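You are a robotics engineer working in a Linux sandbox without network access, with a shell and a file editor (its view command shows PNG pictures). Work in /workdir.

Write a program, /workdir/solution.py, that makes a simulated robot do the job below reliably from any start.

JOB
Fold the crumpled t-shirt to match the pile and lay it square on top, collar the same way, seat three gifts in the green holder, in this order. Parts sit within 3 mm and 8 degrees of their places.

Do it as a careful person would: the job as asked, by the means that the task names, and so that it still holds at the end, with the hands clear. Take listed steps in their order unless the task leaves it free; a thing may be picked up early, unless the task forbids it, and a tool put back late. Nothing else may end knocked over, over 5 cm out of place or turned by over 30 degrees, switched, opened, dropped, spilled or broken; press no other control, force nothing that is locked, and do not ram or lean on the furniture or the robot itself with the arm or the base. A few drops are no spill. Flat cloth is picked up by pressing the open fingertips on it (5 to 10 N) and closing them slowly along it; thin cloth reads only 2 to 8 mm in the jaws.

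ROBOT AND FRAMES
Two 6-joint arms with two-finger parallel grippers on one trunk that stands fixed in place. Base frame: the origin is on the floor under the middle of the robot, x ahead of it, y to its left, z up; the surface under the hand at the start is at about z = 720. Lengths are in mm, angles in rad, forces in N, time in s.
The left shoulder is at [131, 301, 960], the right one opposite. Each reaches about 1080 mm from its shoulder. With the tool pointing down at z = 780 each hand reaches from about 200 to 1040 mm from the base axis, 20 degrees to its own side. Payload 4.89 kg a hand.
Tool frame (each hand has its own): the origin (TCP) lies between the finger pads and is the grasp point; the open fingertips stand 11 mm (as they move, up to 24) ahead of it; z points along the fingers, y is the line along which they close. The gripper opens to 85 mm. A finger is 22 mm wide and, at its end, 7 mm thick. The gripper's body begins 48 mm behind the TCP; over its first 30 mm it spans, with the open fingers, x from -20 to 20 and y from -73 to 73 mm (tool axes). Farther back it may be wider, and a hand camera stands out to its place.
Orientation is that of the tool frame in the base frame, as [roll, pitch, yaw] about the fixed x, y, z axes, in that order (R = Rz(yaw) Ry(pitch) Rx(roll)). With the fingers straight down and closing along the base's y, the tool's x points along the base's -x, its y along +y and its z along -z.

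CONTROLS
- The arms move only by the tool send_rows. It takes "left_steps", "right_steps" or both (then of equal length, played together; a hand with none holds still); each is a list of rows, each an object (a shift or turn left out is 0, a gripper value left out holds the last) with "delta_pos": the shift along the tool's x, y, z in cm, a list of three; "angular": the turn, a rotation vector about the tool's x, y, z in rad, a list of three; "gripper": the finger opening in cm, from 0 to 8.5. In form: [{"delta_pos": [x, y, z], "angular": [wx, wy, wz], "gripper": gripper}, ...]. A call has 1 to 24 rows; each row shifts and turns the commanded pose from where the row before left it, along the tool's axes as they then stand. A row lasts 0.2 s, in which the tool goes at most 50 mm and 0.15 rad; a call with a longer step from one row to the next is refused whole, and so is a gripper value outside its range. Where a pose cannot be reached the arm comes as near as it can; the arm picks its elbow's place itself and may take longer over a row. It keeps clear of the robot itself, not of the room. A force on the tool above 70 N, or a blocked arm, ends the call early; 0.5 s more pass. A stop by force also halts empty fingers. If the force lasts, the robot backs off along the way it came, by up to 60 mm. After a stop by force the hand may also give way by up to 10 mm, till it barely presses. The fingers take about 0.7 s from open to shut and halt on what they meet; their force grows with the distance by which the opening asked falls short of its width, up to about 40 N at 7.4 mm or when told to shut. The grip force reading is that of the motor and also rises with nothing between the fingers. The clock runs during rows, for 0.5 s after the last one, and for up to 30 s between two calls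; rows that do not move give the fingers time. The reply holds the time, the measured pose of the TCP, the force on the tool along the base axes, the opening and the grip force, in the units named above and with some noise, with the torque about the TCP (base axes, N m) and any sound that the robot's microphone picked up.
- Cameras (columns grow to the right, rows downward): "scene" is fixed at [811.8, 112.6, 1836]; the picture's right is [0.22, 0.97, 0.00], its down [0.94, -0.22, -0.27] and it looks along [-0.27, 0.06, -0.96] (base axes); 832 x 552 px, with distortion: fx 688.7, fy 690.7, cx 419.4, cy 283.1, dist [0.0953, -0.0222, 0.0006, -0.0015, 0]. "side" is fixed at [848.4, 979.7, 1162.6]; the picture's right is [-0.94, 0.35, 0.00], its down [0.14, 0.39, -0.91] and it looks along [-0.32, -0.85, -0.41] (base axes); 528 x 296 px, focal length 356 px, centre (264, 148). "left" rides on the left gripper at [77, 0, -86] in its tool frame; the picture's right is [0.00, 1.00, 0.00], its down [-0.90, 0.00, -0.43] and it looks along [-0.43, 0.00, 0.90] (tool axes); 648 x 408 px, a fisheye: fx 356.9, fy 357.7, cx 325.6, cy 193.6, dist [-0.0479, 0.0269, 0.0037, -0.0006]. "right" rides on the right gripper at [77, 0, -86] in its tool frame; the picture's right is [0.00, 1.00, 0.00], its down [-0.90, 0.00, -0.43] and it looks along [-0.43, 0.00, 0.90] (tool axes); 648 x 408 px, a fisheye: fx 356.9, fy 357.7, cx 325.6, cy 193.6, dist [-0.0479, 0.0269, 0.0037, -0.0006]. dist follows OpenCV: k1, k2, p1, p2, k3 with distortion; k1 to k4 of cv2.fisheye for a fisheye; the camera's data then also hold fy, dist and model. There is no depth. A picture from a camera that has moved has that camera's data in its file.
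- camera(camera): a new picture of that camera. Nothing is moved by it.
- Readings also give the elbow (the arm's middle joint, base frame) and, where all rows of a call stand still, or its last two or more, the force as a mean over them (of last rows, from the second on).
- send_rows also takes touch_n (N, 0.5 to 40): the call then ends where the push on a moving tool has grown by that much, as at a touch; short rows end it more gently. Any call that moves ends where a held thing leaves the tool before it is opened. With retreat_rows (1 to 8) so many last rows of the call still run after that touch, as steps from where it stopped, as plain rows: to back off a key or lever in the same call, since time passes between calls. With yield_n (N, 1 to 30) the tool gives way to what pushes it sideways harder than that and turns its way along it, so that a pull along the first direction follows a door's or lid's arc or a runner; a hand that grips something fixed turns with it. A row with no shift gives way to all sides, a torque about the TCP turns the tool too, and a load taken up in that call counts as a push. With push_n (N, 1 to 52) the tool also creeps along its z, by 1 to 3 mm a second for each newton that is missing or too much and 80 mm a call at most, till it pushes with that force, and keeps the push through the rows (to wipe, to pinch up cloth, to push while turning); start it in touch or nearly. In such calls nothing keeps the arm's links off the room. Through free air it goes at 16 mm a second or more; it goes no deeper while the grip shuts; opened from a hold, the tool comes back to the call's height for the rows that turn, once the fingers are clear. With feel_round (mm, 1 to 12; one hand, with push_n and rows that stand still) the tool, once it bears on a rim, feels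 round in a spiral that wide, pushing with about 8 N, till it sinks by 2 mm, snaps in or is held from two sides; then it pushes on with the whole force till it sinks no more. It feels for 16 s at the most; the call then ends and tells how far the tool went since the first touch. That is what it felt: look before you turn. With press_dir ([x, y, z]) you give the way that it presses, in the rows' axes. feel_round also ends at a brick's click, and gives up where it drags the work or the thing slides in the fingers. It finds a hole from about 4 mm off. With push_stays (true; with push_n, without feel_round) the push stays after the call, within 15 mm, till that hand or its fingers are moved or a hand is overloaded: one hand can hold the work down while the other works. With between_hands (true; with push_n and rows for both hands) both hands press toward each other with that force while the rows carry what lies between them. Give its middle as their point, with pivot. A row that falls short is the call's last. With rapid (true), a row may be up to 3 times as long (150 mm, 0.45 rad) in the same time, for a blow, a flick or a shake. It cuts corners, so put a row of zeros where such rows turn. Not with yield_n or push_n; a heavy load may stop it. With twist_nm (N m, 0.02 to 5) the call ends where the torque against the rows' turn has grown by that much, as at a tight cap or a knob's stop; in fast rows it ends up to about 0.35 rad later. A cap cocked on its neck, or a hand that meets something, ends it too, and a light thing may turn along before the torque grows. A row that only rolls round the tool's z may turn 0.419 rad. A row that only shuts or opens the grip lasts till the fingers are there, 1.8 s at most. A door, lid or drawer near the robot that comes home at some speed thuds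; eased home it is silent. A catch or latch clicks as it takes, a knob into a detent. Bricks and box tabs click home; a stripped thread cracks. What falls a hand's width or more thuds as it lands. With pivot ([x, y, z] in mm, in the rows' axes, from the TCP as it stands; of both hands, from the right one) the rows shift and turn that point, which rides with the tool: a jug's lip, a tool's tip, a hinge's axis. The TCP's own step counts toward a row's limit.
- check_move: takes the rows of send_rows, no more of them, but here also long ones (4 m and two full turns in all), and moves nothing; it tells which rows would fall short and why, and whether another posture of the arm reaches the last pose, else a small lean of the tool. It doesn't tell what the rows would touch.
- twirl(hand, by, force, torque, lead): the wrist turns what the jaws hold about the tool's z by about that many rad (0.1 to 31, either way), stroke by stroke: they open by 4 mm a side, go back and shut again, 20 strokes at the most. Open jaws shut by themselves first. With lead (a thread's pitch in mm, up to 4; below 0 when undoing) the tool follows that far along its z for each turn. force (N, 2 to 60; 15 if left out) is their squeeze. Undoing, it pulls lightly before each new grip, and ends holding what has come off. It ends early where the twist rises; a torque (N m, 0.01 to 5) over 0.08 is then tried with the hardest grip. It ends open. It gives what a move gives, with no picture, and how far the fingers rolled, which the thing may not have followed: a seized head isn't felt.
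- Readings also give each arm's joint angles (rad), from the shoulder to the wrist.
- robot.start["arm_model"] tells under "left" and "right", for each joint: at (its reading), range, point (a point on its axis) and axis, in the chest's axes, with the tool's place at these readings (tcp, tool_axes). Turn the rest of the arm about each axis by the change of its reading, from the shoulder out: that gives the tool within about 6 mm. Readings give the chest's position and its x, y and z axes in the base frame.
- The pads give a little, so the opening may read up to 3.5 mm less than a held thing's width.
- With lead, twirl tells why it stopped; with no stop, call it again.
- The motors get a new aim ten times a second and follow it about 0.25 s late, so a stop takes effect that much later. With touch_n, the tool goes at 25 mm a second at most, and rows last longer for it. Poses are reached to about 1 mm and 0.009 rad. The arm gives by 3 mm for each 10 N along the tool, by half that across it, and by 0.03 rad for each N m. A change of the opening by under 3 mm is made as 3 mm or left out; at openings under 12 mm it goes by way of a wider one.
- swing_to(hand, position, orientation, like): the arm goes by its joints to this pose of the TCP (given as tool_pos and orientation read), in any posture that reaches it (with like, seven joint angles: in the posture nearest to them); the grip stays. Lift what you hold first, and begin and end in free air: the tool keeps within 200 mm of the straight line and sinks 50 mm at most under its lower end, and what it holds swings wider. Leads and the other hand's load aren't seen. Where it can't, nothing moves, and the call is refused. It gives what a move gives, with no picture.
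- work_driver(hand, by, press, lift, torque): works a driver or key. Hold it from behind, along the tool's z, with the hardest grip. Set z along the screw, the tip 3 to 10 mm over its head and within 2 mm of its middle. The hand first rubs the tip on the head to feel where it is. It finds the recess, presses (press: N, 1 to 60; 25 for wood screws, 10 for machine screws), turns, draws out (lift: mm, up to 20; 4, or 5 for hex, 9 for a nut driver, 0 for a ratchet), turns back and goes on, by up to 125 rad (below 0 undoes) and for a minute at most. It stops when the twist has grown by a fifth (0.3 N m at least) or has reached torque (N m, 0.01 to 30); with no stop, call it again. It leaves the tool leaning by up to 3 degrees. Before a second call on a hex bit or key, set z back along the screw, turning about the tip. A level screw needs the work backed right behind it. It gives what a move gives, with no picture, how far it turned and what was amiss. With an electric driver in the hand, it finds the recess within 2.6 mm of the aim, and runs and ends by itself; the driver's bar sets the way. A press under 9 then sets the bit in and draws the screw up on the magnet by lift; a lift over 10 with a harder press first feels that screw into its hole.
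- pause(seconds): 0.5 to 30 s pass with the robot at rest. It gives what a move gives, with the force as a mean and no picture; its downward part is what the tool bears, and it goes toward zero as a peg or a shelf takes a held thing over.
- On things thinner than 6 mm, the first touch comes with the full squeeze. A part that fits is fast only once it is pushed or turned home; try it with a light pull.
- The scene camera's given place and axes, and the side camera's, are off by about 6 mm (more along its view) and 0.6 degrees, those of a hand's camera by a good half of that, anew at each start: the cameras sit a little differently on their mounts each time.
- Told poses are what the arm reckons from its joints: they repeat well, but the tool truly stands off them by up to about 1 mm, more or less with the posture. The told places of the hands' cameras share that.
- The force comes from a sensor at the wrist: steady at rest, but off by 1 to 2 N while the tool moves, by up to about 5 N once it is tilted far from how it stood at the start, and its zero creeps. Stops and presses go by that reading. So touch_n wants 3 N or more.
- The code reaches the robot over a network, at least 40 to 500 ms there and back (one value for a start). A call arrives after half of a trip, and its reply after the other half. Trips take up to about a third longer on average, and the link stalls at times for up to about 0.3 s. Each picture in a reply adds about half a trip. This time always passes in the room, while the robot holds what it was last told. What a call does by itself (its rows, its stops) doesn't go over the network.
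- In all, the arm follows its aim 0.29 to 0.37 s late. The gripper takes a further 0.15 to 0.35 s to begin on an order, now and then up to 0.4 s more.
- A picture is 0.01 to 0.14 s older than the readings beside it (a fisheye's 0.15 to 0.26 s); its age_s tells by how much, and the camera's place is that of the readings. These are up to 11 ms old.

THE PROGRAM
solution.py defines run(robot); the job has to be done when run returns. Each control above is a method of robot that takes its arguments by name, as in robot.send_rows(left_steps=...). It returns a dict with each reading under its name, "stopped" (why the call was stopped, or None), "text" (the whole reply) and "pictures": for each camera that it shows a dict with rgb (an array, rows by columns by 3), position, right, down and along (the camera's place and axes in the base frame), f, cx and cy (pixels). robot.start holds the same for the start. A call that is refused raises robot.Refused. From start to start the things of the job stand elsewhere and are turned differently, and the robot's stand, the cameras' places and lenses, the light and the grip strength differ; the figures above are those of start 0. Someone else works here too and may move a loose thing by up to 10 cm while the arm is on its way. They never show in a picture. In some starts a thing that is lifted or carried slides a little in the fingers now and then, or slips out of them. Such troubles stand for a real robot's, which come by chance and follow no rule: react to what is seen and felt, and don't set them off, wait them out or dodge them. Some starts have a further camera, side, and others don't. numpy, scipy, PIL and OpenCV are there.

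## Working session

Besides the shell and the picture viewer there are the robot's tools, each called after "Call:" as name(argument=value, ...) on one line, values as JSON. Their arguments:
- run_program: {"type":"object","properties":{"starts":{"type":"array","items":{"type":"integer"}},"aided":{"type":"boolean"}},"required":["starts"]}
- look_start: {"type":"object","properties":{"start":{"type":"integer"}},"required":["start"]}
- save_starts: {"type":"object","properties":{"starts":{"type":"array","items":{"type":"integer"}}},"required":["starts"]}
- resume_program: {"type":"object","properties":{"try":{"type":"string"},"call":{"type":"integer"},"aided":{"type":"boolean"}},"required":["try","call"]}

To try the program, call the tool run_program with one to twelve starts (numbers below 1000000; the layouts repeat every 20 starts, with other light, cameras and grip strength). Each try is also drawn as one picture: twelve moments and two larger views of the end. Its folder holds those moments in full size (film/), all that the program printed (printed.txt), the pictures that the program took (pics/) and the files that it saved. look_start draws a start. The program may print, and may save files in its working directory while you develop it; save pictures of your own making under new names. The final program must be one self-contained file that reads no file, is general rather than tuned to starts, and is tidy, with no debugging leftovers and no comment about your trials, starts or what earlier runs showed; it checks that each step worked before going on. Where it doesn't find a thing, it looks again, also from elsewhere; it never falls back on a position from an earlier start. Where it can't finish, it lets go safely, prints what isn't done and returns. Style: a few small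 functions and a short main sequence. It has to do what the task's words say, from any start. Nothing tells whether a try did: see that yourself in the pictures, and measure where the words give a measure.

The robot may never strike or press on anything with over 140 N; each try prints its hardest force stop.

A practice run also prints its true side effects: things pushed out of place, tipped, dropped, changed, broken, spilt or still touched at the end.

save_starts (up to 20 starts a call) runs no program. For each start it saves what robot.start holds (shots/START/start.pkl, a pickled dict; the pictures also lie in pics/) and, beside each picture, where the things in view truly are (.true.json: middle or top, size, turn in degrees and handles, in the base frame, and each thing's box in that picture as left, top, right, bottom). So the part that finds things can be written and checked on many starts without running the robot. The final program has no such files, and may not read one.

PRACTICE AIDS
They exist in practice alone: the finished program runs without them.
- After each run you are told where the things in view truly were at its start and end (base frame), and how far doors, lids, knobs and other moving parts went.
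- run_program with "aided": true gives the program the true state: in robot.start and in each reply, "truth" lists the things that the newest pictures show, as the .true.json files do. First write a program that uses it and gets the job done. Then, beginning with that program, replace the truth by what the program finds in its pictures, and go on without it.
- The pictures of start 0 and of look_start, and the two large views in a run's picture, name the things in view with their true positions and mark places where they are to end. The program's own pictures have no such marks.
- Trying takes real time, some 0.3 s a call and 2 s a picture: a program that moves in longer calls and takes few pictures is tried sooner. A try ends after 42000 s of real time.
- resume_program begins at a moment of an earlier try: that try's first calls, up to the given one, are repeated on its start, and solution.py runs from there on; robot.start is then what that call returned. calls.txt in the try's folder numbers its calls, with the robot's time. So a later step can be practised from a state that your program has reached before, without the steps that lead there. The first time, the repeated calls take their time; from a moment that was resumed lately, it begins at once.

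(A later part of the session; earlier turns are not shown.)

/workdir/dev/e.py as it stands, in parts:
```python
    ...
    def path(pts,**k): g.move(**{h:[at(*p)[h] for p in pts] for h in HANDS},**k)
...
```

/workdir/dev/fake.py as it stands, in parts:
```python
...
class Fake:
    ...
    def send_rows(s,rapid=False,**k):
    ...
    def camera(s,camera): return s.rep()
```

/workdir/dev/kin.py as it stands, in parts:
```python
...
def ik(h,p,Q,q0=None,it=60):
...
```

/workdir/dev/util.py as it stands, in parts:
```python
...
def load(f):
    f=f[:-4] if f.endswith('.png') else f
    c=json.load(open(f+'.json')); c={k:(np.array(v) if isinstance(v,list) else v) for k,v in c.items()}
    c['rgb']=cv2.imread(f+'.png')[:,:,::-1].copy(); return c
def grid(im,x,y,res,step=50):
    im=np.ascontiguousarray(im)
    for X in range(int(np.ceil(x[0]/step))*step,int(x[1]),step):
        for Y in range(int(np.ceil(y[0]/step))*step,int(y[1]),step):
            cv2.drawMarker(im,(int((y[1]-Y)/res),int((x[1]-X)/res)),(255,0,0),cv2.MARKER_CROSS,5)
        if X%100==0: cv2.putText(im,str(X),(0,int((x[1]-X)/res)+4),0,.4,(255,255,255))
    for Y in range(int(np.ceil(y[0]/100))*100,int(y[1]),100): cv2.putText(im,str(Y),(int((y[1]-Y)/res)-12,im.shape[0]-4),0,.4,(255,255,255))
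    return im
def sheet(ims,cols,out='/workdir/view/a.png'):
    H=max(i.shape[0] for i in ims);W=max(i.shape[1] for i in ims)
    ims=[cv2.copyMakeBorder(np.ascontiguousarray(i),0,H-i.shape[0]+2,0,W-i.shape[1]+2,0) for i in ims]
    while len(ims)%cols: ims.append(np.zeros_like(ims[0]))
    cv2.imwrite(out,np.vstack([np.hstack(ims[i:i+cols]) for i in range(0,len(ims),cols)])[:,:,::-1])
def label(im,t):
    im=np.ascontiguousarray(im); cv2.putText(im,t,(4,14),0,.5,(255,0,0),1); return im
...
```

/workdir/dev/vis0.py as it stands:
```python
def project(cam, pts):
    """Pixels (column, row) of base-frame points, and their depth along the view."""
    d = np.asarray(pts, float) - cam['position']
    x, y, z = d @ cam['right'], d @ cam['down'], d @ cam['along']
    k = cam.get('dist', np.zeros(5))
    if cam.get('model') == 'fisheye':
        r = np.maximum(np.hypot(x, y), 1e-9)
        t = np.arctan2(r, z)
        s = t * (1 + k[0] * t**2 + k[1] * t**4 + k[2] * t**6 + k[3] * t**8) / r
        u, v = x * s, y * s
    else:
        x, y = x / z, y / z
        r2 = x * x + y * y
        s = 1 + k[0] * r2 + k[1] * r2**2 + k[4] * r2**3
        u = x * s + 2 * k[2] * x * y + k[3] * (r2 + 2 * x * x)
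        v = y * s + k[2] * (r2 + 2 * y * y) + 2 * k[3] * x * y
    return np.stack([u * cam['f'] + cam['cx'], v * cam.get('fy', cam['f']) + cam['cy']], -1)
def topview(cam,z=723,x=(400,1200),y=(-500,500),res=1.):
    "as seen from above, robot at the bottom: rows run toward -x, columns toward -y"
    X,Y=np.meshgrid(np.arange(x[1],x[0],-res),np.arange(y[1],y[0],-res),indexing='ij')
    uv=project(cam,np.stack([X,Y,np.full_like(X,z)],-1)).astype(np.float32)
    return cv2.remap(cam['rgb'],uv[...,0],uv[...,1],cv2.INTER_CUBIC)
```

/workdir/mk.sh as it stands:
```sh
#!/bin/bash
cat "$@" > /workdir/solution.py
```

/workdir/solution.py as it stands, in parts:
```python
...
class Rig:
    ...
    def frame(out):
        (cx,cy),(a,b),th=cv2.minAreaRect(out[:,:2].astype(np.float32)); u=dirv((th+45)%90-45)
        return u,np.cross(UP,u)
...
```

```bash
cd /workdir; mkdir -p src; cat > src/a_core.py <<'E'
"""Fold a crumpled t-shirt onto its pile, then seat three gifts in the green holder."""
import cv2
import numpy as np
from scipy.optimize import least_squares
from scipy.spatial.transform import Rotation, Slerp

TABLE = 720.0
HANDS = ('left', 'right')
SIDE = {'left': 1, 'right': -1}
OTHER = {'left': 'right', 'right': 'left'}
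X, Y, UP = np.eye(3)
FINGER = 24.0       # the shut fingertips stand this far ahead of the TCP


class Failed(Exception):
    """A step did not work."""


# ---------------------------------------------------------------- geometry

def vec(*parts):
    return np.array(parts, float)


def at(point, z):
    return vec(point[0], point[1], z)


def unit(v):
    return v / max(np.linalg.norm(v), 1e-9)


def bearing(v):
    return np.degrees(np.arctan2(v[1], v[0]))


def heading(degrees):
    return vec(np.cos(np.radians(degrees)), np.sin(np.radians(degrees)), 0)


def nearest_turn(angle, wish, period=180):
    return wish + (angle - wish + period / 2) % period - period / 2


def down(yaw=0.0, tilt=0.0):
    """Fingers down, camera on the side opposite to yaw; tilt leans the fingers toward yaw."""
    return Rotation.from_euler('ZY', [yaw, -tilt], degrees=True).as_matrix() @ np.diag([-1., 1., -1.])


def arm_base(hand):
    return vec(60, 420 * SIDE[hand], 960)


def stretch(hand, tip, rot):
    """How far upper arm and forearm must span to put the fingertips at tip; 817 mm is straight."""
    wrist = tip - 266 * rot[:, 2] - arm_base(hand)
    out = unit(at(wrist, 0))
    link = unit(np.cross(rot[:, 2], np.cross(UP, out)))
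    return np.linalg.norm(out * np.sqrt(max(wrist @ out, 134)**2 - 133**2) + UP * wrist[2] - 100 * link)


def aim(hand, tip, yaw, level=False):
    """Pose with the fingertips at tip, leaning just enough to reach; level keeps both tips equally high."""
    out = unit(at(tip - arm_base(hand), 0))
    if level:
        out = heading(yaw) * np.sign(heading(yaw) @ out)
    for lean in np.arange(0, 35 if level else 71):
        rot = Rotation.from_rotvec(np.radians(lean) * np.cross(out, UP)).as_matrix() @ down(yaw)
        if stretch(hand, tip, rot) < 800:
            break
    return tip + UP * 11 * abs(rot[2, 0]) - FINGER * rot[:, 2], rot
E
python - <<'E'
import sys; sys.path.insert(0,'/workdir/dev')
from kin import *
exec(open('/workdir/src/a_core.py').read())
rng=np.random.default_rng(0)
for h in HANDS:
  out=[]
  for k in range(150):
    tip=vec(rng.uniform(700,1000),SIDE[h]*rng.uniform(-380,300),rng.uniform(725,1300)); yaw=-SIDE[h]*rng.uniform(0,90); lev=rng.random()<.4 and tip[2]<800
    p,R=aim(h,tip,yaw,lev); q,e=ik(h,p,R); s=stretch(h,tip,R)
    if s>780: out.append((s,e,q[3],np.degrees(np.arccos(-R[2,2]))))
  out=np.array(out); ok=out[:,0]<800.5
  print(h,len(out),'ok by model',ok.sum(),'ik fails',(out[ok,1]>2).sum(),'elbow min',np.sort(out[ok,2])[:8].round(2),np.median(out[ok,2]).round(2)); print(out[~ok][np.argsort(out[~ok,0])][:8].round(1).tolist())
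E
```

```text
left 116 ok by model 93 ik fails 0 elbow min [0.37 0.38 0.38 0.38 0.38 0.39 0.39 0.39] 0.42
[[806.7, 0.0, 0.3, 70.0], [807.9, 0.1, 0.3, 70.0], [814.4, 17.4, 0.0, 70.0], [818.7, 0.1, 0.1, 70.0], [827.7, 20.7, 0.0, 70.0], [832.2, 249.2, 0.2, 70.0], [834.5, 26.8, 0.0, 70.0], [841.8, 267.8, 0.2, 70.0]]
right 123 ok by model 100 ik fails 0 elbow min [0.37 0.37 0.37 0.38 0.38 0.38 0.38 0.38] 0.42
[[800.9, 0.0, 0.4, 70.0], [805.2, 0.0, 0.4, 70.0], [807.3, 0.0, 0.3, 70.0], [811.6, 0.1, 0.3, 70.0], [816.4, 37.8, 0.0, 70.0], [830.0, 233.4, 0.3, 70.0], [836.0, 41.1, 0.0, 70.0], [837.1, 46.9, 0.0, 70.0]]<stdin>:10: RuntimeWarning: invalid value encountered in arccos
```

```bash
cd /workdir; ls runs/006_start0/pics | head -20; cat runs/006_start0/pics/016_left.json; python - <<'E'
import pickle,json
S=pickle.load(open('/workdir/shots/0/start.pkl','rb')); print(S['text'][-600:]); print({k:(type(v).__name__) for k,v in S['pictures']['left'].items()})
for t in json.load(open('/workdir/shots/2/pics/000_scene.true.json'))['things'][1:]: print(t)
print(json.load(open('/workdir/shots/2/pics/000_scene.true.json')).keys())
E
```

```text
000_left.json
000_left.png
000_right.json
000_right.png
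000_scene.json
000_scene.png
000_side.json
000_side.png
002_right.json
002_right.png
008_right.json
008_right.png
010_right.json
010_right.png
021_left.json
021_left.png
028_side.json
028_side.png
029_scene.json
029_scene.png
]
left_ft_force: [0.0, 0.0, 0.0]
left_wrist_torque: [0.0, 0.0, 0.0]
left_width: 85.3
left_grasp_force: 0.1
left_joint angles: [-0.538, -0.138, 0.0, 1.909, 1.773, 1.571, -0.538]
left_elbow: [14.3, 383.9, 1380.9]
right_tool_pos: [559.7, 6.1, 976.5]
right_orientation: [3.141, 0.0, -3.141]
right_ft_force: [0.0, 0.0, 0.0]
right_wrist_torque: [0.0, 0.0, 0.0]
right_width: 85.3
right_grasp_force: 0.1
right_joint angles: [0.501, 0.419, 0.0, 1.489, 1.908, 1.571, 0.499]
right_elbow: [209.1, -330.9, 1348.1]
chest position: [-0.1, -0.0, 959.9]
chest axes: [[1.0, 0.0, 0.0], [0.0, 1.0, 0.0], [0.0, 0.0, 1.0]]
{'position': 'ndarray', 'right': 'ndarray', 'down': 'ndarray', 'along': 'ndarray', 'f': 'float', 'cx': 'float', 'cy': 'float', 'fy': 'float', 'dist': 'ndarray', 'model': 'str', 'age_s': 'float', 'rgb': 'ndarray'}
{'name': 'toothbrush case', 'centre': [580.0, 322.0, 739.0], 'size': [150.0, 24.0, 22.0], 'yaw': -90.0, 'tilt': 0, 'foot_top_z': [728.0, 750.0], 'box': [227, 292, 324, 326]}
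{'name': 'toothpaste', 'centre': [513.0, 248.0, 734.0], 'size': [100.0, 30.0, 28.0], 'yaw': -99.0, 'tilt': 0, 'foot_top_z': [720.0, 748.0], 'box': [296, 327, 363, 352]}
{'name': 'sticker roll', 'centre': [540.0, -294.0, 741.0], 'size': [40.0, 40.0, 26.0], 'yaw': -86.0, 'tilt': 0, 'foot_top_z': [728.0, 754.0], 'box': [640, 238, 671, 268]}
{'name': 'folded yellow t-shirt', 'centre': [765.0, -328.0, 759.0], 'size': [189.0, 229.0, 21.0], 'yaw': -77.0, 'tilt': 0, 'foot_top_z': [749.0, 770.0], 'box': [563, 91, 707, 193]}
{'name': 'gift board', 'centre': [690.0, 322.0, 724.0], 'size': [200.0, 300.0, 8.0], 'yaw': -90.0, 'tilt': 0, 'foot_top_z': [720.0, 728.0], 'box': [196, 157, 343, 348]}
{'name': 'folded yellow t-shirt', 'centre': [764.0, -318.0, 738.0], 'size': [189.0, 229.0, 21.0], 'yaw': -80.0, 'tilt': 0, 'foot_top_z': [726.0, 750.0], 'box': [567, 120, 705, 202]}
{'name': 't-shirt board', 'centre': [718.0, -334.0, 724.0], 'size': [210.0, 340.0, 8.0], 'yaw': -78.0, 'tilt': 0, 'foot_top_z': [720.0, 728.0], 'box': [541, 86, 751, 265]}
{'name': 'gift holder', 'centre': [770.0, 322.0, 735.0], 'size': [190.0, 120.0, 14.0], 'yaw': -90.0, 'tilt': 0, 'foot_top_z': [728.0, 742.0], 'box': [197, 159, 321, 245]}
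dict_keys(['time_s', 'things'])cat: runs/006_start0/pics/016_left.json: No such file or directory
```

```bash
cd /workdir; sed -i 's/if stretch(hand, tip, rot) < 800:/if stretch(hand, tip, rot) < REACH:/; s/^FINGER = 24.0 .*/FINGER = 24.0       # the shut fingertips stand this far ahead of the TCP\nREACH = 803.0       # the longest span asked of upper arm and forearm/' src/a_core.py; cat > src/b_rig.py <<'E'


# ---------------------------------------------------------------- the robot

class Rig:
    """The robot with its newest readings, moved along poses given in the base frame."""

    def __init__(self, robot):
        self.robot = robot
        self.state = robot.start

    def pose(self, hand):
        rot = Rotation.from_euler('xyz', self.state[hand + '_orientation']).as_matrix()
        return vec(*self.state[hand + '_tool_pos']), rot

    def tip(self, hand):
        pos, rot = self.pose(hand)
        return pos + FINGER * rot[:, 2] - UP * 11 * abs(rot[2, 0])

    def width(self, hand):
        return self.state[hand + '_width']

    def rows(self, steps, **options):
        self.state = self.robot.send_rows(**{h + '_steps': s for h, s in steps.items()}, **options)
        return self.state['stopped']

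    def grip(self, hands, width):
        return self.rows({h: [{'gripper': width / 10}] for h in hands})

    def look(self, hand):
        return self.robot.camera(camera=hand)['pictures'][hand]

    def move(self, ways, speed=400, grip=None, **options):
        """Take each hand through its list of poses; returns why the motion was stopped, if it was."""
        points = {h: np.array([p for p, _ in [self.pose(h)] + way]) for h, way in ways.items()}
        turns = {h: Rotation.from_matrix([r for _, r in [self.pose(h)] + way]) for h, way in ways.items()}
        legs = [np.maximum(np.linalg.norm(np.diff(points[h], axis=0), axis=1),
                           340 * (turns[h][:-1].inv() * turns[h][1:]).magnitude()) for h in ways]
        knots = np.r_[0, np.cumsum(np.max(legs, axis=0) + 1e-3)]
        count = int(np.ceil(knots[-1] / (0.2 * speed)))
        count += 2 * (count > 1)
        ease = np.minimum(np.minimum(np.arange(count), np.arange(count)[::-1]) + 1, 3)
        marks = np.minimum(np.cumsum(ease) / ease.sum(), 1) * knots[-1]
        if np.diff(np.r_[0, marks]).max() > 48:
            options['rapid'] = True
        for part in np.array_split(marks, (count + 23) // 24):
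            steps = {}
            for h in ways:
                spots = np.stack([np.interp(part, knots, axis) for axis in points[h].T], 1)
                poses = [self.pose(h)] + list(zip(spots, Slerp(knots, turns[h])(part).as_matrix()))
                steps[h] = [{'delta_pos': (r.T @ (q - p) / 10).tolist(),
                             'angular': Rotation.from_matrix(r.T @ s).as_rotvec().tolist(),
                             **({} if grip is None else {'gripper': grip / 10})}
                            for (p, r), (q, s) in zip(poses, poses[1:])]
            stopped = self.rows(steps, **options)
            if stopped:
                return stopped
            if any(np.linalg.norm(self.pose(h)[0] - points[h][-1]) > 12 for h in ways) and part[-1] == marks[-1]:
                return 'fell short'
        return None

    def go(self, ways, **options):
        """As move, for free air, where a stop means that the step failed."""
        stopped = self.move(ways, **options)
        if stopped:
            raise Failed(f'a motion was stopped: {stopped}')
E
cat > src/z_hook.py <<'E'


# ================= development hook (not part of the final program)
import time as _time, pickle as _pickle, inspect as _inspect, traceback as _tb
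_LOG=open('log.txt','w')
def log(*a):
    print(*[np.round(x,1) if isinstance(x,(np.ndarray,float)) else x for x in a],file=_LOG,flush=True)
_KEYS=('tool_pos','orientation','ft_force','wrist_torque','width','grasp_force','joint angles','elbow')
class Spy:
    def __init__(s,robot):
        s._r=robot; s.start=robot.start; s.Refused=robot.Refused; s.n=0; s.t0=_time.time(); s.last=robot.start
        s.truth={}; s._take(robot.start)
        p=np.array(robot.start['left_tool_pos']+robot.start['right_tool_pos'])
        s.layout=int(np.argmin([np.linalg.norm(p-np.array(q['left_tool_pos']+q['right_tool_pos'])) for q in (_pickle.load(open(f'/workdir/shots/{i}/start.pkl','rb')) for i in range(20))]))
        log('layout',s.layout,_time.ctime())
    def _take(s,r):
        for t in sorted(r.get('truth',[]),key=lambda t:t['centre'][2]):
            if t['name'].startswith('folded') and t['centre'][2]<750: continue
            s.truth[t['name']]=t
    def __getattr__(s,name):
        def call(**k):
            who=[f.function for f in _inspect.stack()[1:] if f.filename==_inspect.stack()[0].filename]
            who='/'.join(w for w in who[::-1] if w not in ('run','_run','rows','move','go','look','grip','<dictcomp>','<listcomp>'))
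            try: r=getattr(s._r,name)(**k)
            except s.Refused as e: log('REFUSED',who,e); raise
            s.n+=1; s._take(r)
            I=lambda v:' '.join(f'{x:.0f}' for x in v)
            msg=f"#{s.n} {who} {'CAM '+k['camera'] if name=='camera' else ''}"
            if 'left_tool_pos' in r:
                s.last=r; msg+=f"T{_time.time()-s.t0:.0f} c{r['clock']} {(r['stopped'] or '')[:90]}"
                for h in HANDS:
                    if h+'_steps' in k or k.get('hand')==h: msg+=f" {h[0].upper()}[{I(r[h+'_tool_pos'])}] F[{I(r[h+'_ft_force'])}] w{r[h+'_width']}"
                extra=[l for l in r['text'].split('\n') if l and not l.startswith(tuple(h+'_'+x for h in HANDS for x in _KEYS)+('chest','clock','stopped','stops so far'))]
                if extra: msg+=' !! '+' '.join(extra)[:240]
            t=next((t for t in r.get('truth',[]) if t['name']=='yellow t-shirt' and 'own_corners' in t),None)
            if t and (name=='camera'): msg+=' | '+' | '.join(I(c) for c in t['own_corners'])+f" | n {I(t['neck'])} o{t['lies_open']} top{t['top_z']:.0f}"
            if name=='camera':
                _pickle.dump(dict(pic=r['pictures'][k['camera']],truth=dict(s.truth),who=who,cam=k['camera'],state={a:b for a,b in s.last.items() if a.startswith(HANDS)}),open(f'p_{s.n:03d}.pkl','wb'))
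            log(msg)
            return r
        return call
_run=run
def run(robot):
    global SPY
    SPY=Spy(robot)
    try: _run(SPY)
    except Exception: log(_tb.format_exc()); print(_tb.format_exc()[-300:])
    log('end',_time.ctime())
E
cat > src/x_survey.py <<'E'

def run(robot):
    g=Rig(robot); T=robot.truth
    g.move({h:[(vec(500,330*SIDE[h],1200),down())] for h in HANDS},speed=600)
    g.look('left'); g.look('right')
    def over(h,p,z,yaw):
        g.move({h:[aim(h,at(p,z),yaw,True)]},speed=600); g.look(h)
    pc=vec(*T['folded yellow t-shirt']['centre'])
    g.move({'right':[(at(pc-X*90,1020),down())]},speed=600); g.look('right')
    t=T['sticker roll']; over('right',t['centre'],860,0); over('right',t['centre'],860,90)
    g.move({'right':[(vec(450,-520,1000),down())]},speed=600)
    for n in ('toothbrush case','toothpaste'):
        t=T[n]; y=nearest_turn(t['yaw'],-45); over('left',t['centre'],860,y); over('left',t['centre'],860,y+(90 if y<-45 else -90))
    t=T['gift holder']
    for y in (0,-90,90): over('left',t['centre'],880,y)
    _pickle.dump(T,open('truth.pkl','wb'))
E
./mk.sh src/a_core.py src/b_rig.py src/x_survey.py src/z_hook.py; python -c "compile(open('/workdir/solution.py').read(),'s','exec')"
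```

```text
(no output)
```

Call:
run_program(starts=[21,23,25,27,28,31,32,34,36,37,38,39], aided=true)

```text
start 21: the program ran to its end; ended at 25 s after 24 calls; force stops 0; side effects: none; picture: runs/007_start21/film.png
truly, at the start (base frame, mm): yellow t-shirt middle [657.0, -95.0, 742.0], its own corners (two of the hem, then the upper outer ends) [[606.0, -118.0, 723.0], [661.0, -89.0, 722.0], [689.0, -156.0, 721.0], [613.0, 21.0, 721.0]], the middle of its top edge [702.0, -59.0, 722.0], 22% lying open; toothbrush case middle [494.0, 244.0, 739.0], turned -91.0 degrees; toothpaste middle [588.0, 321.0, 742.0], turned 13.0 degrees; sticker roll middle [489.0, -342.0, 741.0], turned -156.0 degrees; gift board middle [640.0, 272.0, 724.0], turned -90.0 degrees; gift holder middle [720.0, 272.0, 735.0], turned -90.0 degrees; folded yellow t-shirt middle [694.0, -423.0, 759.0], turned -85.0 degrees; folded yellow t-shirt middle [694.0, -416.0, 738.0], turned -87.0 degrees; t-shirt board middle [646.0, -423.0, 724.0], turned -86.0 degrees
truly, at the end (base frame, mm): yellow t-shirt middle [657.0, -95.0, 742.0], its own corners (two of the hem, then the upper outer ends) [[606.0, -118.0, 723.0], [661.0, -89.0, 722.0], [689.0, -156.0, 721.0], [613.0, 21.0, 721.0]], the middle of its top edge [702.0, -59.0, 722.0], 22% lying open; toothbrush case middle [494.0, 244.0, 739.0], turned -91.0 degrees; toothpaste middle [588.0, 321.0, 742.0], turned 13.0 degrees; sticker roll middle [489.0, -342.0, 741.0], turned -156.0 degrees; gift holder middle [720.0, 272.0, 735.0], turned -90.0 degrees; gift board middle [640.0, 272.0, 724.0], turned -90.0 degrees; t-shirt board middle [646.0, -423.0, 724.0], turned -86.0 degrees; folded yellow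 t-shirt middle [694.0, -423.0, 759.0], turned -85.0 degrees; folded yellow t-shirt middle [694.0, -416.0, 738.0], turned -87.0 degrees; gum curette middle [920.0, 297.0, 533.0], turned -90.0 degrees

start 23: the program ran to its end; ended at 31 s after 24 calls; force stops 0; side effects: none; picture: runs/007_start23/film.png
truly, at the start (base frame, mm): yellow t-shirt middle [707.0, 5.0, 742.0], its own corners (two of the hem, then the upper outer ends) [[656.0, -18.0, 723.0], [711.0, 11.0, 722.0], [740.0, -56.0, 721.0], [663.0, 121.0, 721.0]], the middle of its top edge [753.0, 41.0, 722.0], 22% lying open; toothbrush case middle [520.0, 326.0, 736.0], turned -110.0 degrees; toothpaste middle [645.0, 372.0, 742.0], turned -90.0 degrees; sticker roll middle [602.0, -353.0, 741.0], turned 119.0 degrees; gift board middle [690.0, 372.0, 724.0], turned -90.0 degrees; gift holder middle [770.0, 372.0, 735.0], turned -90.0 degrees; t-shirt board middle [765.0, -290.0, 724.0], turned -89.0 degrees; folded yellow t-shirt middle [813.0, -292.0, 759.0], turned -88.0 degrees; folded yellow t-shirt middle [811.0, -288.0, 738.0], turned -91.0 degrees
truly, at the end (base frame, mm): yellow t-shirt middle [707.0, 5.0, 742.0], its own corners (two of the hem, then the upper outer ends) [[656.0, -18.0, 723.0], [711.0, 11.0, 722.0], [740.0, -56.0, 721.0], [663.0, 121.0, 721.0]], the middle of its top edge [753.0, 41.0, 722.0], 22% lying open; toothbrush case middle [520.0, 326.0, 736.0], turned -110.0 degrees; toothpaste middle [645.0, 372.0, 742.0], turned -90.0 degrees; sticker roll middle [602.0, -353.0, 741.0], turned 119.0 degrees; gift holder middle [770.0, 372.0, 735.0], turned -90.0 degrees; gift board middle [690.0, 372.0, 724.0], turned -90.0 degrees

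start 25: the program ran to its end; ended at 26 s after 24 calls; force stops 0; side effects: none; picture: runs/007_start25/film.png
truly, at the start (base frame, mm): yellow t-shirt middle [657.0, 106.0, 742.0], its own corners (two of the hem, then the upper outer ends) [[606.0, 83.0, 723.0], [661.0, 112.0, 722.0], [690.0, 44.0, 721.0], [613.0, 221.0, 721.0]], the middle of its top edge [702.0, 141.0, 722.0], 22% lying open; toothbrush case middle [476.0, 464.0, 737.0], turned -117.0 degrees; toothpaste middle [595.0, 472.0, 742.0], turned -90.0 degrees; sticker roll middle [602.0, -194.0, 741.0], turned 124.0 degrees; gift board middle [640.0, 472.0, 724.0], turned -90.0 degrees; gift holder middle [720.0, 472.0, 735.0], turned -90.0 degrees; t-shirt board middle [753.0, -223.0, 724.0], turned -89.0 degrees; folded yellow t-shirt middle [801.0, -226.0, 759.0], turned -88.0 degrees; folded yellow t-shirt middle [799.0, -222.0, 738.0], turned -90.0 degrees
truly, at the end (base frame, mm): yellow t-shirt middle [657.0, 106.0, 742.0], its own corners (two of the hem, then the upper outer ends) [[606.0, 83.0, 723.0], [661.0, 112.0, 722.0], [690.0, 44.0, 721.0], [613.0, 221.0, 721.0]], the middle of its top edge [702.0, 141.0, 722.0], 22% lying open; toothbrush case middle [476.0, 464.0, 737.0], turned -117.0 degrees; toothpaste middle [595.0, 472.0, 742.0], turned -90.0 degrees; sticker roll middle [602.0, -194.0, 741.0], turned 124.0 degrees; gift holder middle [720.0, 472.0, 735.0], turned -90.0 degrees; gift board middle [640.0, 472.0, 724.0], turned -90.0 degrees

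start 27: the program ran to its end; ended at 31 s after 24 calls; force stops 0; side effects: none; picture: runs/007_start27/film.png
truly, at the start (base frame, mm): yellow t-shirt middle [757.0, -45.0, 742.0], its own corners (two of the hem, then the upper outer ends) [[706.0, -68.0, 723.0], [761.0, -39.0, 722.0], [790.0, -106.0, 721.0], [713.0, 71.0, 721.0]], the middle of its top edge [802.0, -9.0, 722.0], 22% lying open; toothbrush case middle [603.0, 328.0, 739.0], turned 108.0 degrees; toothpaste middle [695.0, 322.0, 742.0], turned -90.0 degrees; sticker roll middle [635.0, -287.0, 741.0], turned -2.0 degrees; t-shirt board middle [806.0, -361.0, 724.0], turned -81.0 degrees; folded yellow t-shirt middle [854.0, -357.0, 759.0], turned -80.0 degrees; folded yellow t-shirt middle [854.0, -347.0, 738.0], turned -83.0 degrees; gift board middle [740.0, 322.0, 724.0], turned -90.0 degrees
truly, at the end (base frame, mm): yellow t-shirt middle [757.0, -45.0, 742.0], its own corners (two of the hem, then the upper outer ends) [[706.0, -68.0, 723.0], [761.0, -39.0, 722.0], [790.0, -106.0, 721.0], [713.0, 71.0, 721.0]], the middle of its top edge [802.0, -9.0, 722.0], 22% lying open; toothbrush case middle [603.0, 328.0, 739.0], turned 108.0 degrees; toothpaste middle [695.0, 322.0, 742.0], turned -90.0 degrees; sticker roll middle [635.0, -287.0, 741.0], turned -2.0 degrees; gift holder middle [820.0, 322.0, 735.0], turned -90.0 degrees; gift board middle [740.0, 322.0, 724.0], turned -90.0 degrees

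start 28: the program ran to its end; ended at 2 s after 3 calls; force stops 0; side effects: none; picture: runs/007_start28/film.png
truly, at the start (base frame, mm): yellow t-shirt middle [757.0, -45.0, 742.0], its own corners (two of the hem, then the upper outer ends) [[706.0, -68.0, 723.0], [761.0, -39.0, 722.0], [790.0, -106.0, 721.0], [713.0, 71.0, 721.0]], the middle of its top edge [802.0, -9.0, 722.0], 22% lying open; toothbrush case middle [573.0, 293.0, 736.0], turned -81.0 degrees; toothpaste middle [665.0, 330.0, 742.0], turned -109.0 degrees; sticker roll middle [605.0, -307.0, 741.0], turned 170.0 degrees; gift board middle [740.0, 322.0, 724.0], turned -90.0 degrees; gift holder middle [820.0, 322.0, 735.0], turned -90.0 degrees
truly, at the end (base frame, mm): yellow t-shirt middle [757.0, -45.0, 742.0], its own corners (two of the hem, then the upper outer ends) [[706.0, -68.0, 723.0], [761.0, -39.0, 722.0], [790.0, -106.0, 721.0], [713.0, 71.0, 721.0]], the middle of its top edge [802.0, -9.0, 722.0], 22% lying open; toothbrush case middle [573.0, 293.0, 736.0], turned -81.0 degrees; toothpaste middle [665.0, 330.0, 742.0], turned -109.0 degrees; sticker roll middle [605.0, -307.0, 741.0], turned 170.0 degrees
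Traceback (most recent call last):
  File "solution.py", line 200, in run
    try: _run(SPY)
         ~~~~^^^^^
  File "solution.py", line 146, in run
    pc=vec(*T['folded yellow t-shirt']['centre'])
            ~^^^^^^^^^^^^^^^^^^^^^^^^^
KeyError: 'folded yellow t-shirt'

start 31: the program ran to its end; ended at 2 s after 3 calls; force stops 0; side effects: none; picture: runs/007_start31/film.png
truly, at the start (base frame, mm): yellow t-shirt middle [757.0, -95.0, 742.0], its own corners (two of the hem, then the upper outer ends) [[706.0, -118.0, 723.0], [761.0, -89.0, 722.0], [789.0, -156.0, 721.0], [713.0, 21.0, 721.0]], the middle of its top edge [802.0, -59.0, 722.0], 22% lying open; toothbrush case middle [562.0, 295.0, 732.0], turned -93.0 degrees; toothpaste middle [695.0, 272.0, 742.0], turned -90.0 degrees; sticker roll middle [553.0, -352.0, 737.0], turned 41.0 degrees; gift board middle [740.0, 272.0, 724.0], turned -90.0 degrees; gift holder middle [820.0, 272.0, 735.0], turned -90.0 degrees
truly, at the end (base frame, mm): yellow t-shirt middle [757.0, -95.0, 742.0], its own corners (two of the hem, then the upper outer ends) [[706.0, -118.0, 723.0], [761.0, -89.0, 722.0], [789.0, -156.0, 721.0], [713.0, 21.0, 721.0]], the middle of its top edge [802.0, -59.0, 722.0], 22% lying open; toothbrush case middle [562.0, 295.0, 732.0], turned -93.0 degrees; toothpaste middle [695.0, 272.0, 742.0], turned -90.0 degrees; sticker roll middle [553.0, -352.0, 737.0], turned 41.0 degrees
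Traceback (most recent call last):
  File "solution.py", line 200, in run
    try: _run(SPY)
         ~~~~^^^^^
  File "solution.py", line 146, in run
    pc=vec(*T['folded yellow t-shirt']['centre'])
            ~^^^^^^^^^^^^^^^^^^^^^^^^^
KeyError: 'folded yellow t-shirt'

start 32: the program ran to its end; ended at 2 s after 3 calls; force stops 0; side effects: none; picture: runs/007_start32/film.png
truly, at the start (base frame, mm): yellow t-shirt middle [757.0, 105.0, 742.0], its own corners (two of the hem, then the upper outer ends) [[706.0, 82.0, 723.0], [761.0, 111.0, 722.0], [790.0, 44.0, 721.0], [713.0, 221.0, 721.0]], the middle of its top edge [803.0, 141.0, 722.0], 22% lying open; toothbrush case middle [605.0, 418.0, 739.0], turned 103.0 degrees; toothpaste middle [695.0, 472.0, 742.0], turned -90.0 degrees; sticker roll middle [589.0, -149.0, 741.0], turned -167.0 degrees; gift board middle [740.0, 472.0, 724.0], turned -90.0 degrees
truly, at the end (base frame, mm): yellow t-shirt middle [757.0, 105.0, 742.0], its own corners (two of the hem, then the upper outer ends) [[706.0, 82.0, 723.0], [761.0, 111.0, 722.0], [790.0, 44.0, 721.0], [713.0, 221.0, 721.0]], the middle of its top edge [803.0, 141.0, 722.0], 22% lying open; toothbrush case middle [605.0, 418.0, 739.0], turned 103.0 degrees; toothpaste middle [695.0, 472.0, 742.0], turned -90.0 degrees; sticker roll middle [589.0, -149.0, 741.0], turned -167.0 degrees
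Traceback (most recent call last):
  File "solution.py", line 200, in run
    try: _run(SPY)
         ~~~~^^^^^
  File "solution.py", line 146, in run
    pc=vec(*T['folded yellow t-shirt']['centre'])
            ~^^^^^^^^^^^^^^^^^^^^^^^^^
KeyError: 'folded yellow t-shirt'

start 34: the program ran to its end; ended at 4 s after 3 calls; force stops 0; side effects: none; picture: runs/007_start34/film.png
truly, at the start (base frame, mm): yellow t-shirt middle [707.0, 105.0, 742.0], its own corners (two of the hem, then the upper outer ends) [[656.0, 82.0, 723.0], [711.0, 111.0, 722.0], [740.0, 44.0, 721.0], [663.0, 221.0, 721.0]], the middle of its top edge [753.0, 141.0, 722.0], 22% lying open; toothbrush case middle [541.0, 488.0, 739.0], turned 134.0 degrees; toothpaste middle [645.0, 472.0, 742.0], turned -90.0 degrees; sticker roll middle [596.0, -223.0, 741.0], turned 21.0 degrees; gift board middle [690.0, 472.0, 724.0], turned -90.0 degrees; gift holder middle [770.0, 472.0, 735.0], turned -90.0 degrees
truly, at the end (base frame, mm): yellow t-shirt middle [707.0, 105.0, 742.0], its own corners (two of the hem, then the upper outer ends) [[656.0, 82.0, 723.0], [711.0, 111.0, 722.0], [740.0, 44.0, 721.0], [663.0, 221.0, 721.0]], the middle of its top edge [753.0, 141.0, 722.0], 22% lying open; toothbrush case middle [541.0, 488.0, 739.0], turned 134.0 degrees; toothpaste middle [645.0, 472.0, 742.0], turned -90.0 degrees; sticker roll middle [596.0, -223.0, 741.0], turned 21.0 degrees
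Traceback (most recent call last):
  File "solution.py", line 200, in run
    try: _run(SPY)
         ~~~~^^^^^
  File "solution.py", line 146, in run
    pc=vec(*T['folded yellow t-shirt']['centre'])
            ~^^^^^^^^^^^^^^^^^^^^^^^^^
KeyError: 'folded yellow t-shirt'

start 36: the program ran to its end; ended at 27 s after 24 calls; force stops 0; side effects: none; picture: runs/007_start36/film.png
truly, at the start (base frame, mm): yellow t-shirt middle [657.0, -95.0, 742.0], its own corners (two of the hem, then the upper outer ends) [[606.0, -118.0, 723.0], [661.0, -89.0, 722.0], [689.0, -156.0, 721.0], [613.0, 21.0, 721.0]], the middle of its top edge [702.0, -59.0, 722.0], 22% lying open; toothbrush case middle [514.0, 253.0, 739.0], turned 89.0 degrees; toothpaste middle [596.0, 303.0, 742.0], turned 116.0 degrees; sticker roll middle [502.0, -349.0, 741.0], turned 119.0 degrees; gift board middle [640.0, 272.0, 724.0], turned -90.0 degrees; folded yellow t-shirt middle [713.0, -445.0, 759.0], turned -88.0 degrees; gift holder middle [720.0, 272.0, 735.0], turned -90.0 degrees; folded yellow t-shirt middle [712.0, -441.0, 738.0], turned -90.0 degrees; t-shirt board middle [665.0, -443.0, 724.0], turned -89.0 degrees
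truly, at the end (base frame, mm): yellow t-shirt middle [657.0, -95.0, 742.0], its own corners (two of the hem, then the upper outer ends) [[606.0, -118.0, 723.0], [661.0, -89.0, 722.0], [689.0, -156.0, 721.0], [613.0, 21.0, 721.0]], the middle of its top edge [702.0, -59.0, 722.0], 22% lying open; toothbrush case middle [514.0, 253.0, 739.0], turned 89.0 degrees; toothpaste middle [596.0, 303.0, 742.0], turned 116.0 degrees; sticker roll middle [502.0, -349.0, 741.0], turned 119.0 degrees; gift holder middle [720.0, 272.0, 735.0], turned -90.0 degrees; gift board middle [640.0, 272.0, 724.0], turned -90.0 degrees; t-shirt board middle [665.0, -443.0, 724.0], turned -89.0 degrees; folded yellow t-shirt middle [713.0, -445.0, 759.0], turned -88.0 degrees; folded yellow t-shirt middle [712.0, -441.0, 738.0], turned -90.0 degrees

start 37: the program ran to its end; ended at 2 s after 3 calls; force stops 0; side effects: none; picture: runs/007_start37/film.png
truly, at the start (base frame, mm): yellow t-shirt middle [657.0, -95.0, 742.0], its own corners (two of the hem, then the upper outer ends) [[606.0, -118.0, 723.0], [661.0, -89.0, 722.0], [689.0, -156.0, 721.0], [613.0, 21.0, 721.0]], the middle of its top edge [702.0, -59.0, 722.0], 22% lying open; toothbrush case middle [530.0, 272.0, 739.0], turned -90.0 degrees; toothpaste middle [595.0, 272.0, 742.0], turned -90.0 degrees; sticker roll middle [563.0, -315.0, 737.0], turned -159.0 degrees; gift board middle [640.0, 272.0, 724.0], turned -90.0 degrees; gift holder middle [720.0, 272.0, 735.0], turned -90.0 degrees
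truly, at the end (base frame, mm): yellow t-shirt middle [657.0, -95.0, 742.0], its own corners (two of the hem, then the upper outer ends) [[606.0, -118.0, 723.0], [661.0, -89.0, 722.0], [689.0, -156.0, 721.0], [613.0, 21.0, 721.0]], the middle of its top edge [702.0, -59.0, 722.0], 22% lying open; toothbrush case middle [530.0, 272.0, 739.0], turned -90.0 degrees; toothpaste middle [595.0, 272.0, 742.0], turned -90.0 degrees; sticker roll middle [563.0, -315.0, 737.0], turned -159.0 degrees
Traceback (most recent call last):
  File "solution.py", line 200, in run
    try: _run(SPY)
         ~~~~^^^^^
  File "solution.py", line 146, in run
    pc=vec(*T['folded yellow t-shirt']['centre'])
            ~^^^^^^^^^^^^^^^^^^^^^^^^^
KeyError: 'folded yellow t-shirt'

start 38: the program ran to its end; ended at 4 s after 3 calls; force stops 0; side effects: none; picture: runs/007_start38/film.png
truly, at the start (base frame, mm): yellow t-shirt middle [757.0, 55.0, 742.0], its own corners (two of the hem, then the upper outer ends) [[706.0, 32.0, 723.0], [761.0, 61.0, 722.0], [790.0, -6.0, 721.0], [713.0, 171.0, 721.0]], the middle of its top edge [803.0, 91.0, 722.0], 22% lying open; toothbrush case middle [574.0, 349.0, 736.0], turned -102.0 degrees; toothpaste middle [695.0, 422.0, 742.0], turned -90.0 degrees; sticker roll middle [621.0, -225.0, 741.0], turned 163.0 degrees; gift board middle [740.0, 422.0, 724.0], turned -90.0 degrees; gift holder middle [820.0, 422.0, 735.0], turned -90.0 degrees
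truly, at the end (base frame, mm): yellow t-shirt middle [757.0, 55.0, 742.0], its own corners (two of the hem, then the upper outer ends) [[706.0, 32.0, 723.0], [761.0, 61.0, 722.0], [790.0, -6.0, 721.0], [713.0, 171.0, 721.0]], the middle of its top edge [803.0, 91.0, 722.0], 22% lying open; toothbrush case middle [574.0, 349.0, 736.0], turned -102.0 degrees; toothpaste middle [695.0, 422.0, 742.0], turned -90.0 degrees; sticker roll middle [621.0, -225.0, 741.0], turned 163.0 degrees
Traceback (most recent call last):
  File "solution.py", line 200, in run
    try: _run(SPY)
         ~~~~^^^^^
  File "solution.py", line 146, in run
    pc=vec(*T['folded yellow t-shirt']['centre'])
            ~^^^^^^^^^^^^^^^^^^^^^^^^^
KeyError: 'folded yellow t-shirt'

start 39: the program ran to its end; ended at 2 s after 3 calls; force stops 0; side effects: none; picture: runs/007_start39/film.png
truly, at the start (base frame, mm): yellow t-shirt middle [757.0, -95.0, 742.0], its own corners (two of the hem, then the upper outer ends) [[706.0, -118.0, 723.0], [761.0, -89.0, 722.0], [789.0, -156.0, 721.0], [713.0, 21.0, 721.0]], the middle of its top edge [802.0, -59.0, 722.0], 22% lying open; toothbrush case middle [596.0, 292.0, 739.0], turned -47.0 degrees; toothpaste middle [695.0, 272.0, 742.0], turned -90.0 degrees; sticker roll middle [642.0, -380.0, 741.0], turned 49.0 degrees; gift board middle [740.0, 272.0, 724.0], turned -90.0 degrees; gift holder middle [820.0, 272.0, 735.0], turned -90.0 degrees
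truly, at the end (base frame, mm): yellow t-shirt middle [757.0, -95.0, 742.0], its own corners (two of the hem, then the upper outer ends) [[706.0, -118.0, 723.0], [761.0, -89.0, 722.0], [789.0, -156.0, 721.0], [713.0, 21.0, 721.0]], the middle of its top edge [802.0, -59.0, 722.0], 22% lying open; toothbrush case middle [596.0, 292.0, 739.0], turned -47.0 degrees; toothpaste middle [695.0, 272.0, 742.0], turned -90.0 degrees; sticker roll middle [642.0, -380.0, 741.0], turned 49.0 degrees
Traceback (most recent call last):
  File "solution.py", line 200, in run
    try: _run(SPY)
         ~~~~^^^^^
  File "solution.py", line 146, in run
    pc=vec(*T['folded yellow t-shirt']['centre'])
            ~^^^^^^^^^^^^^^^^^^^^^^^^^
KeyError: 'folded yellow t-shirt'
```

```bash
cd /workdir; cat >> dev/util.py <<'E'
def pn(run,n): return pickle.load(open(f'/workdir/runs/{run}/p_{n:03d}.pkl','rb'))
def pics(run,who=None):
    out=[]
    for f in sorted(glob.glob(f'/workdir/runs/{run}/p_[0-9]*.pkl')):
        d=pickle.load(open(f,'rb')); d['n']=int(f[-7:-4])
        if who is None or who in d['who']: out.append(d)
    return out
E
python - <<'E'
import sys; sys.path.insert(0,'dev')
from util import *
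ims=[]
for s in (21,27,28,31,32,34,37,39):
    L,R=pn(f'007_start{s}',2)['pic'],pn(f'007_start{s}',3)['pic']
    x=(400,1200)
    im=np.hstack([topview(L,725,x,(0,750),2.),topview(R,725,x,(-750,0),2.)])
    ims.append(label(grid(im,x,(-750,750),2.,100),str(s)))
sheet(ims,2)
E
cat runs/007_start21/log.txt | cut -c1-150 | head -12
```

```text
layout 2 Fri Jan  1 05:16:32 2027
#1  T2 c1.7  L[500 330 1200] F[-1 -0 1] w85.1 R[500 -330 1200] F[0 -1 0] w85.1 !! left joints allow a turn about the tool's z of: [2.967, -3.142] righ
#2  CAM left | 606 -118 723 | 661 -89 722 | 689 -156 721 | 613 21 721 | n 702 -59 722 o0.22 top785
#3  CAM right | 606 -118 723 | 661 -89 722 | 689 -156 721 | 613 21 721 | n 702 -59 722 o0.22 top785
#4  T5 c3.4  R[603 -424 1020] F[-1 -1 1] w85.1 !! right joints allow a turn about the tool's z of: [3.316, -2.793]
#5  CAM right | 606 -118 723 | 661 -89 722 | 689 -156 721 | 613 21 721 | n 702 -59 722 o0.22 top785
#6 over T7 c5.0  R[489 -342 884] F[0 -1 1] w85.1 !! right joints allow a turn about the tool's z of: [3.142, -2.793]
#7 over CAM right | 606 -118 723 | 661 -89 722 | 689 -156 721 | 613 21 721 | n 702 -59 722 o0.22 top785
#8 over T10 c7.2  R[489 -342 884] F[0 -1 0] w85.1 !! right joints allow a turn about the tool's z of: [4.712, -1.222]
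#9 over CAM right | 606 -118 723 | 661 -89 722 | 689 -156 721 | 613 21 721 | n 702 -59 722 o0.22 top785
#10  T13 c9.4  R[449 -520 1001] F[0 -0 1] w85.1 !! right joints allow a turn about the tool's z of: [3.491, -2.443]
#11 over T15 c11.5  L[494 244 884] F[-0 -0 1] w85.1 !! left joints allow a turn about the tool's z of: [1.571, -4.538]
```

View /workdir/view/a.png

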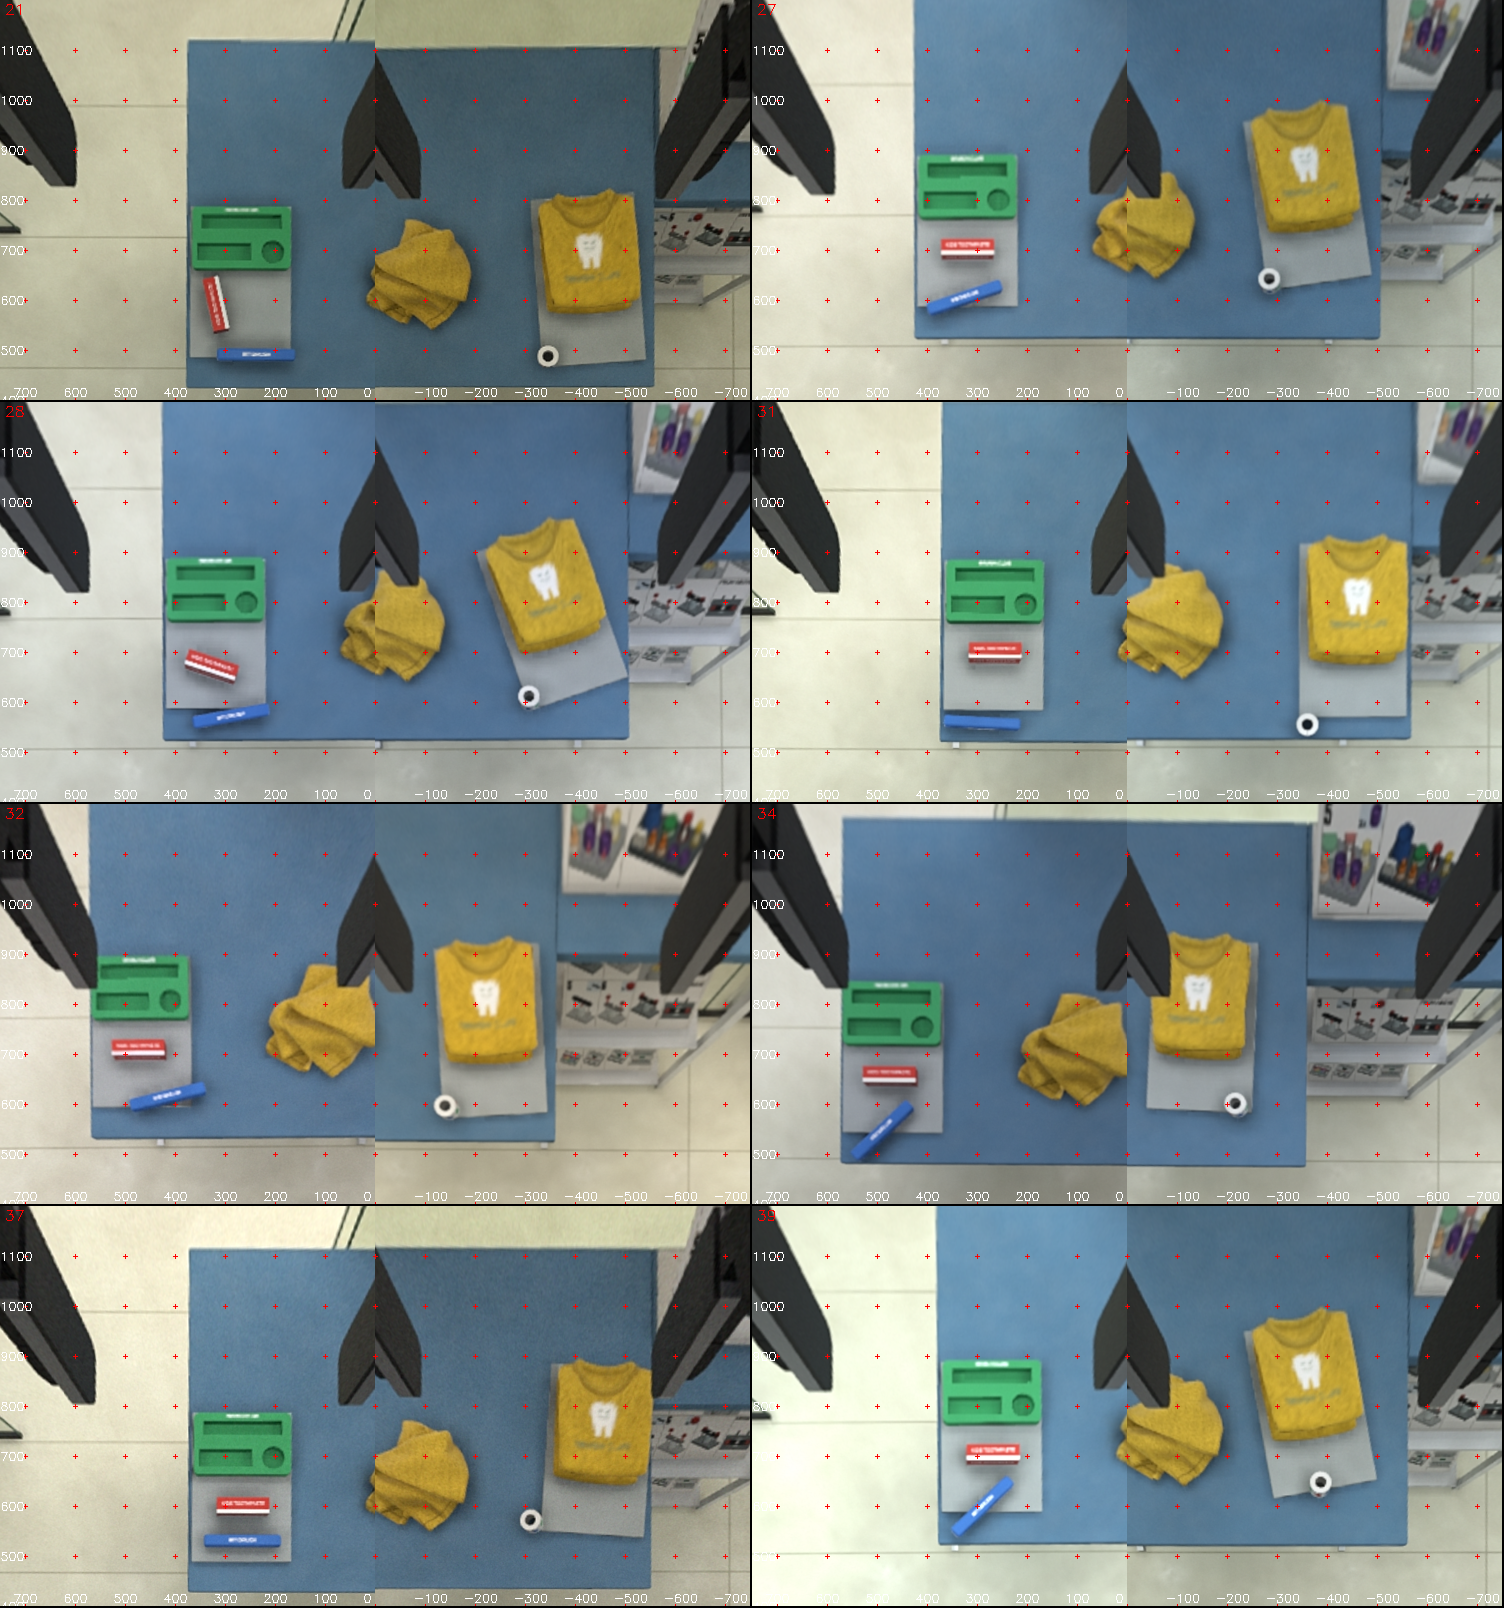

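```bash
cd /workdir; python - <<'E'
import sys; sys.path.insert(0,'dev')
from util import *
ims=[]
for s in (21,25,36):
    for n in (7,12,16,20): ims.append(label(cv2.resize(pn(f'007_start{s}',n)['pic']['rgb'],None,fx=.6,fy=.6,interpolation=cv2.INTER_AREA),f'{s} {n}'))
sheet(ims,4,'view/b.png')
ims=[]
for s in (21,27):
  for n in (20,22):
    d=pn(f'007_start{s}',n); c=d['truth']['gift holder']['centre']; x=(c[0]-75,c[0]+75); y=(c[1]-110,c[1]+110)
    ims.append(label(grid(topview(d['pic'],742,x,y,.3),x,y,.3,10),f'{s} {n} {c}'))
sheet(ims,2)
E
ls start0/pics; cat start0/pics/000_scene.json | head -c 1500
```

```text
000_left.json
000_left.png
000_right.json
000_right.png
000_scene.json
000_scene.png
000_side.json
000_side.png
{"position": [811.8, 112.6, 1836.0], "right": [0.2245, 0.9745, 0.0], "down": [0.9372, -0.2159, -0.2739], "along": [-0.2669, 0.0615, -0.9618], "f": 688.7, "cx": 419.4, "cy": 283.1, "fy": 690.7, "dist": [0.0953, -0.0222, 0.0006, -0.0015, 0], "model": "radial", "age_s": 0.103}
```

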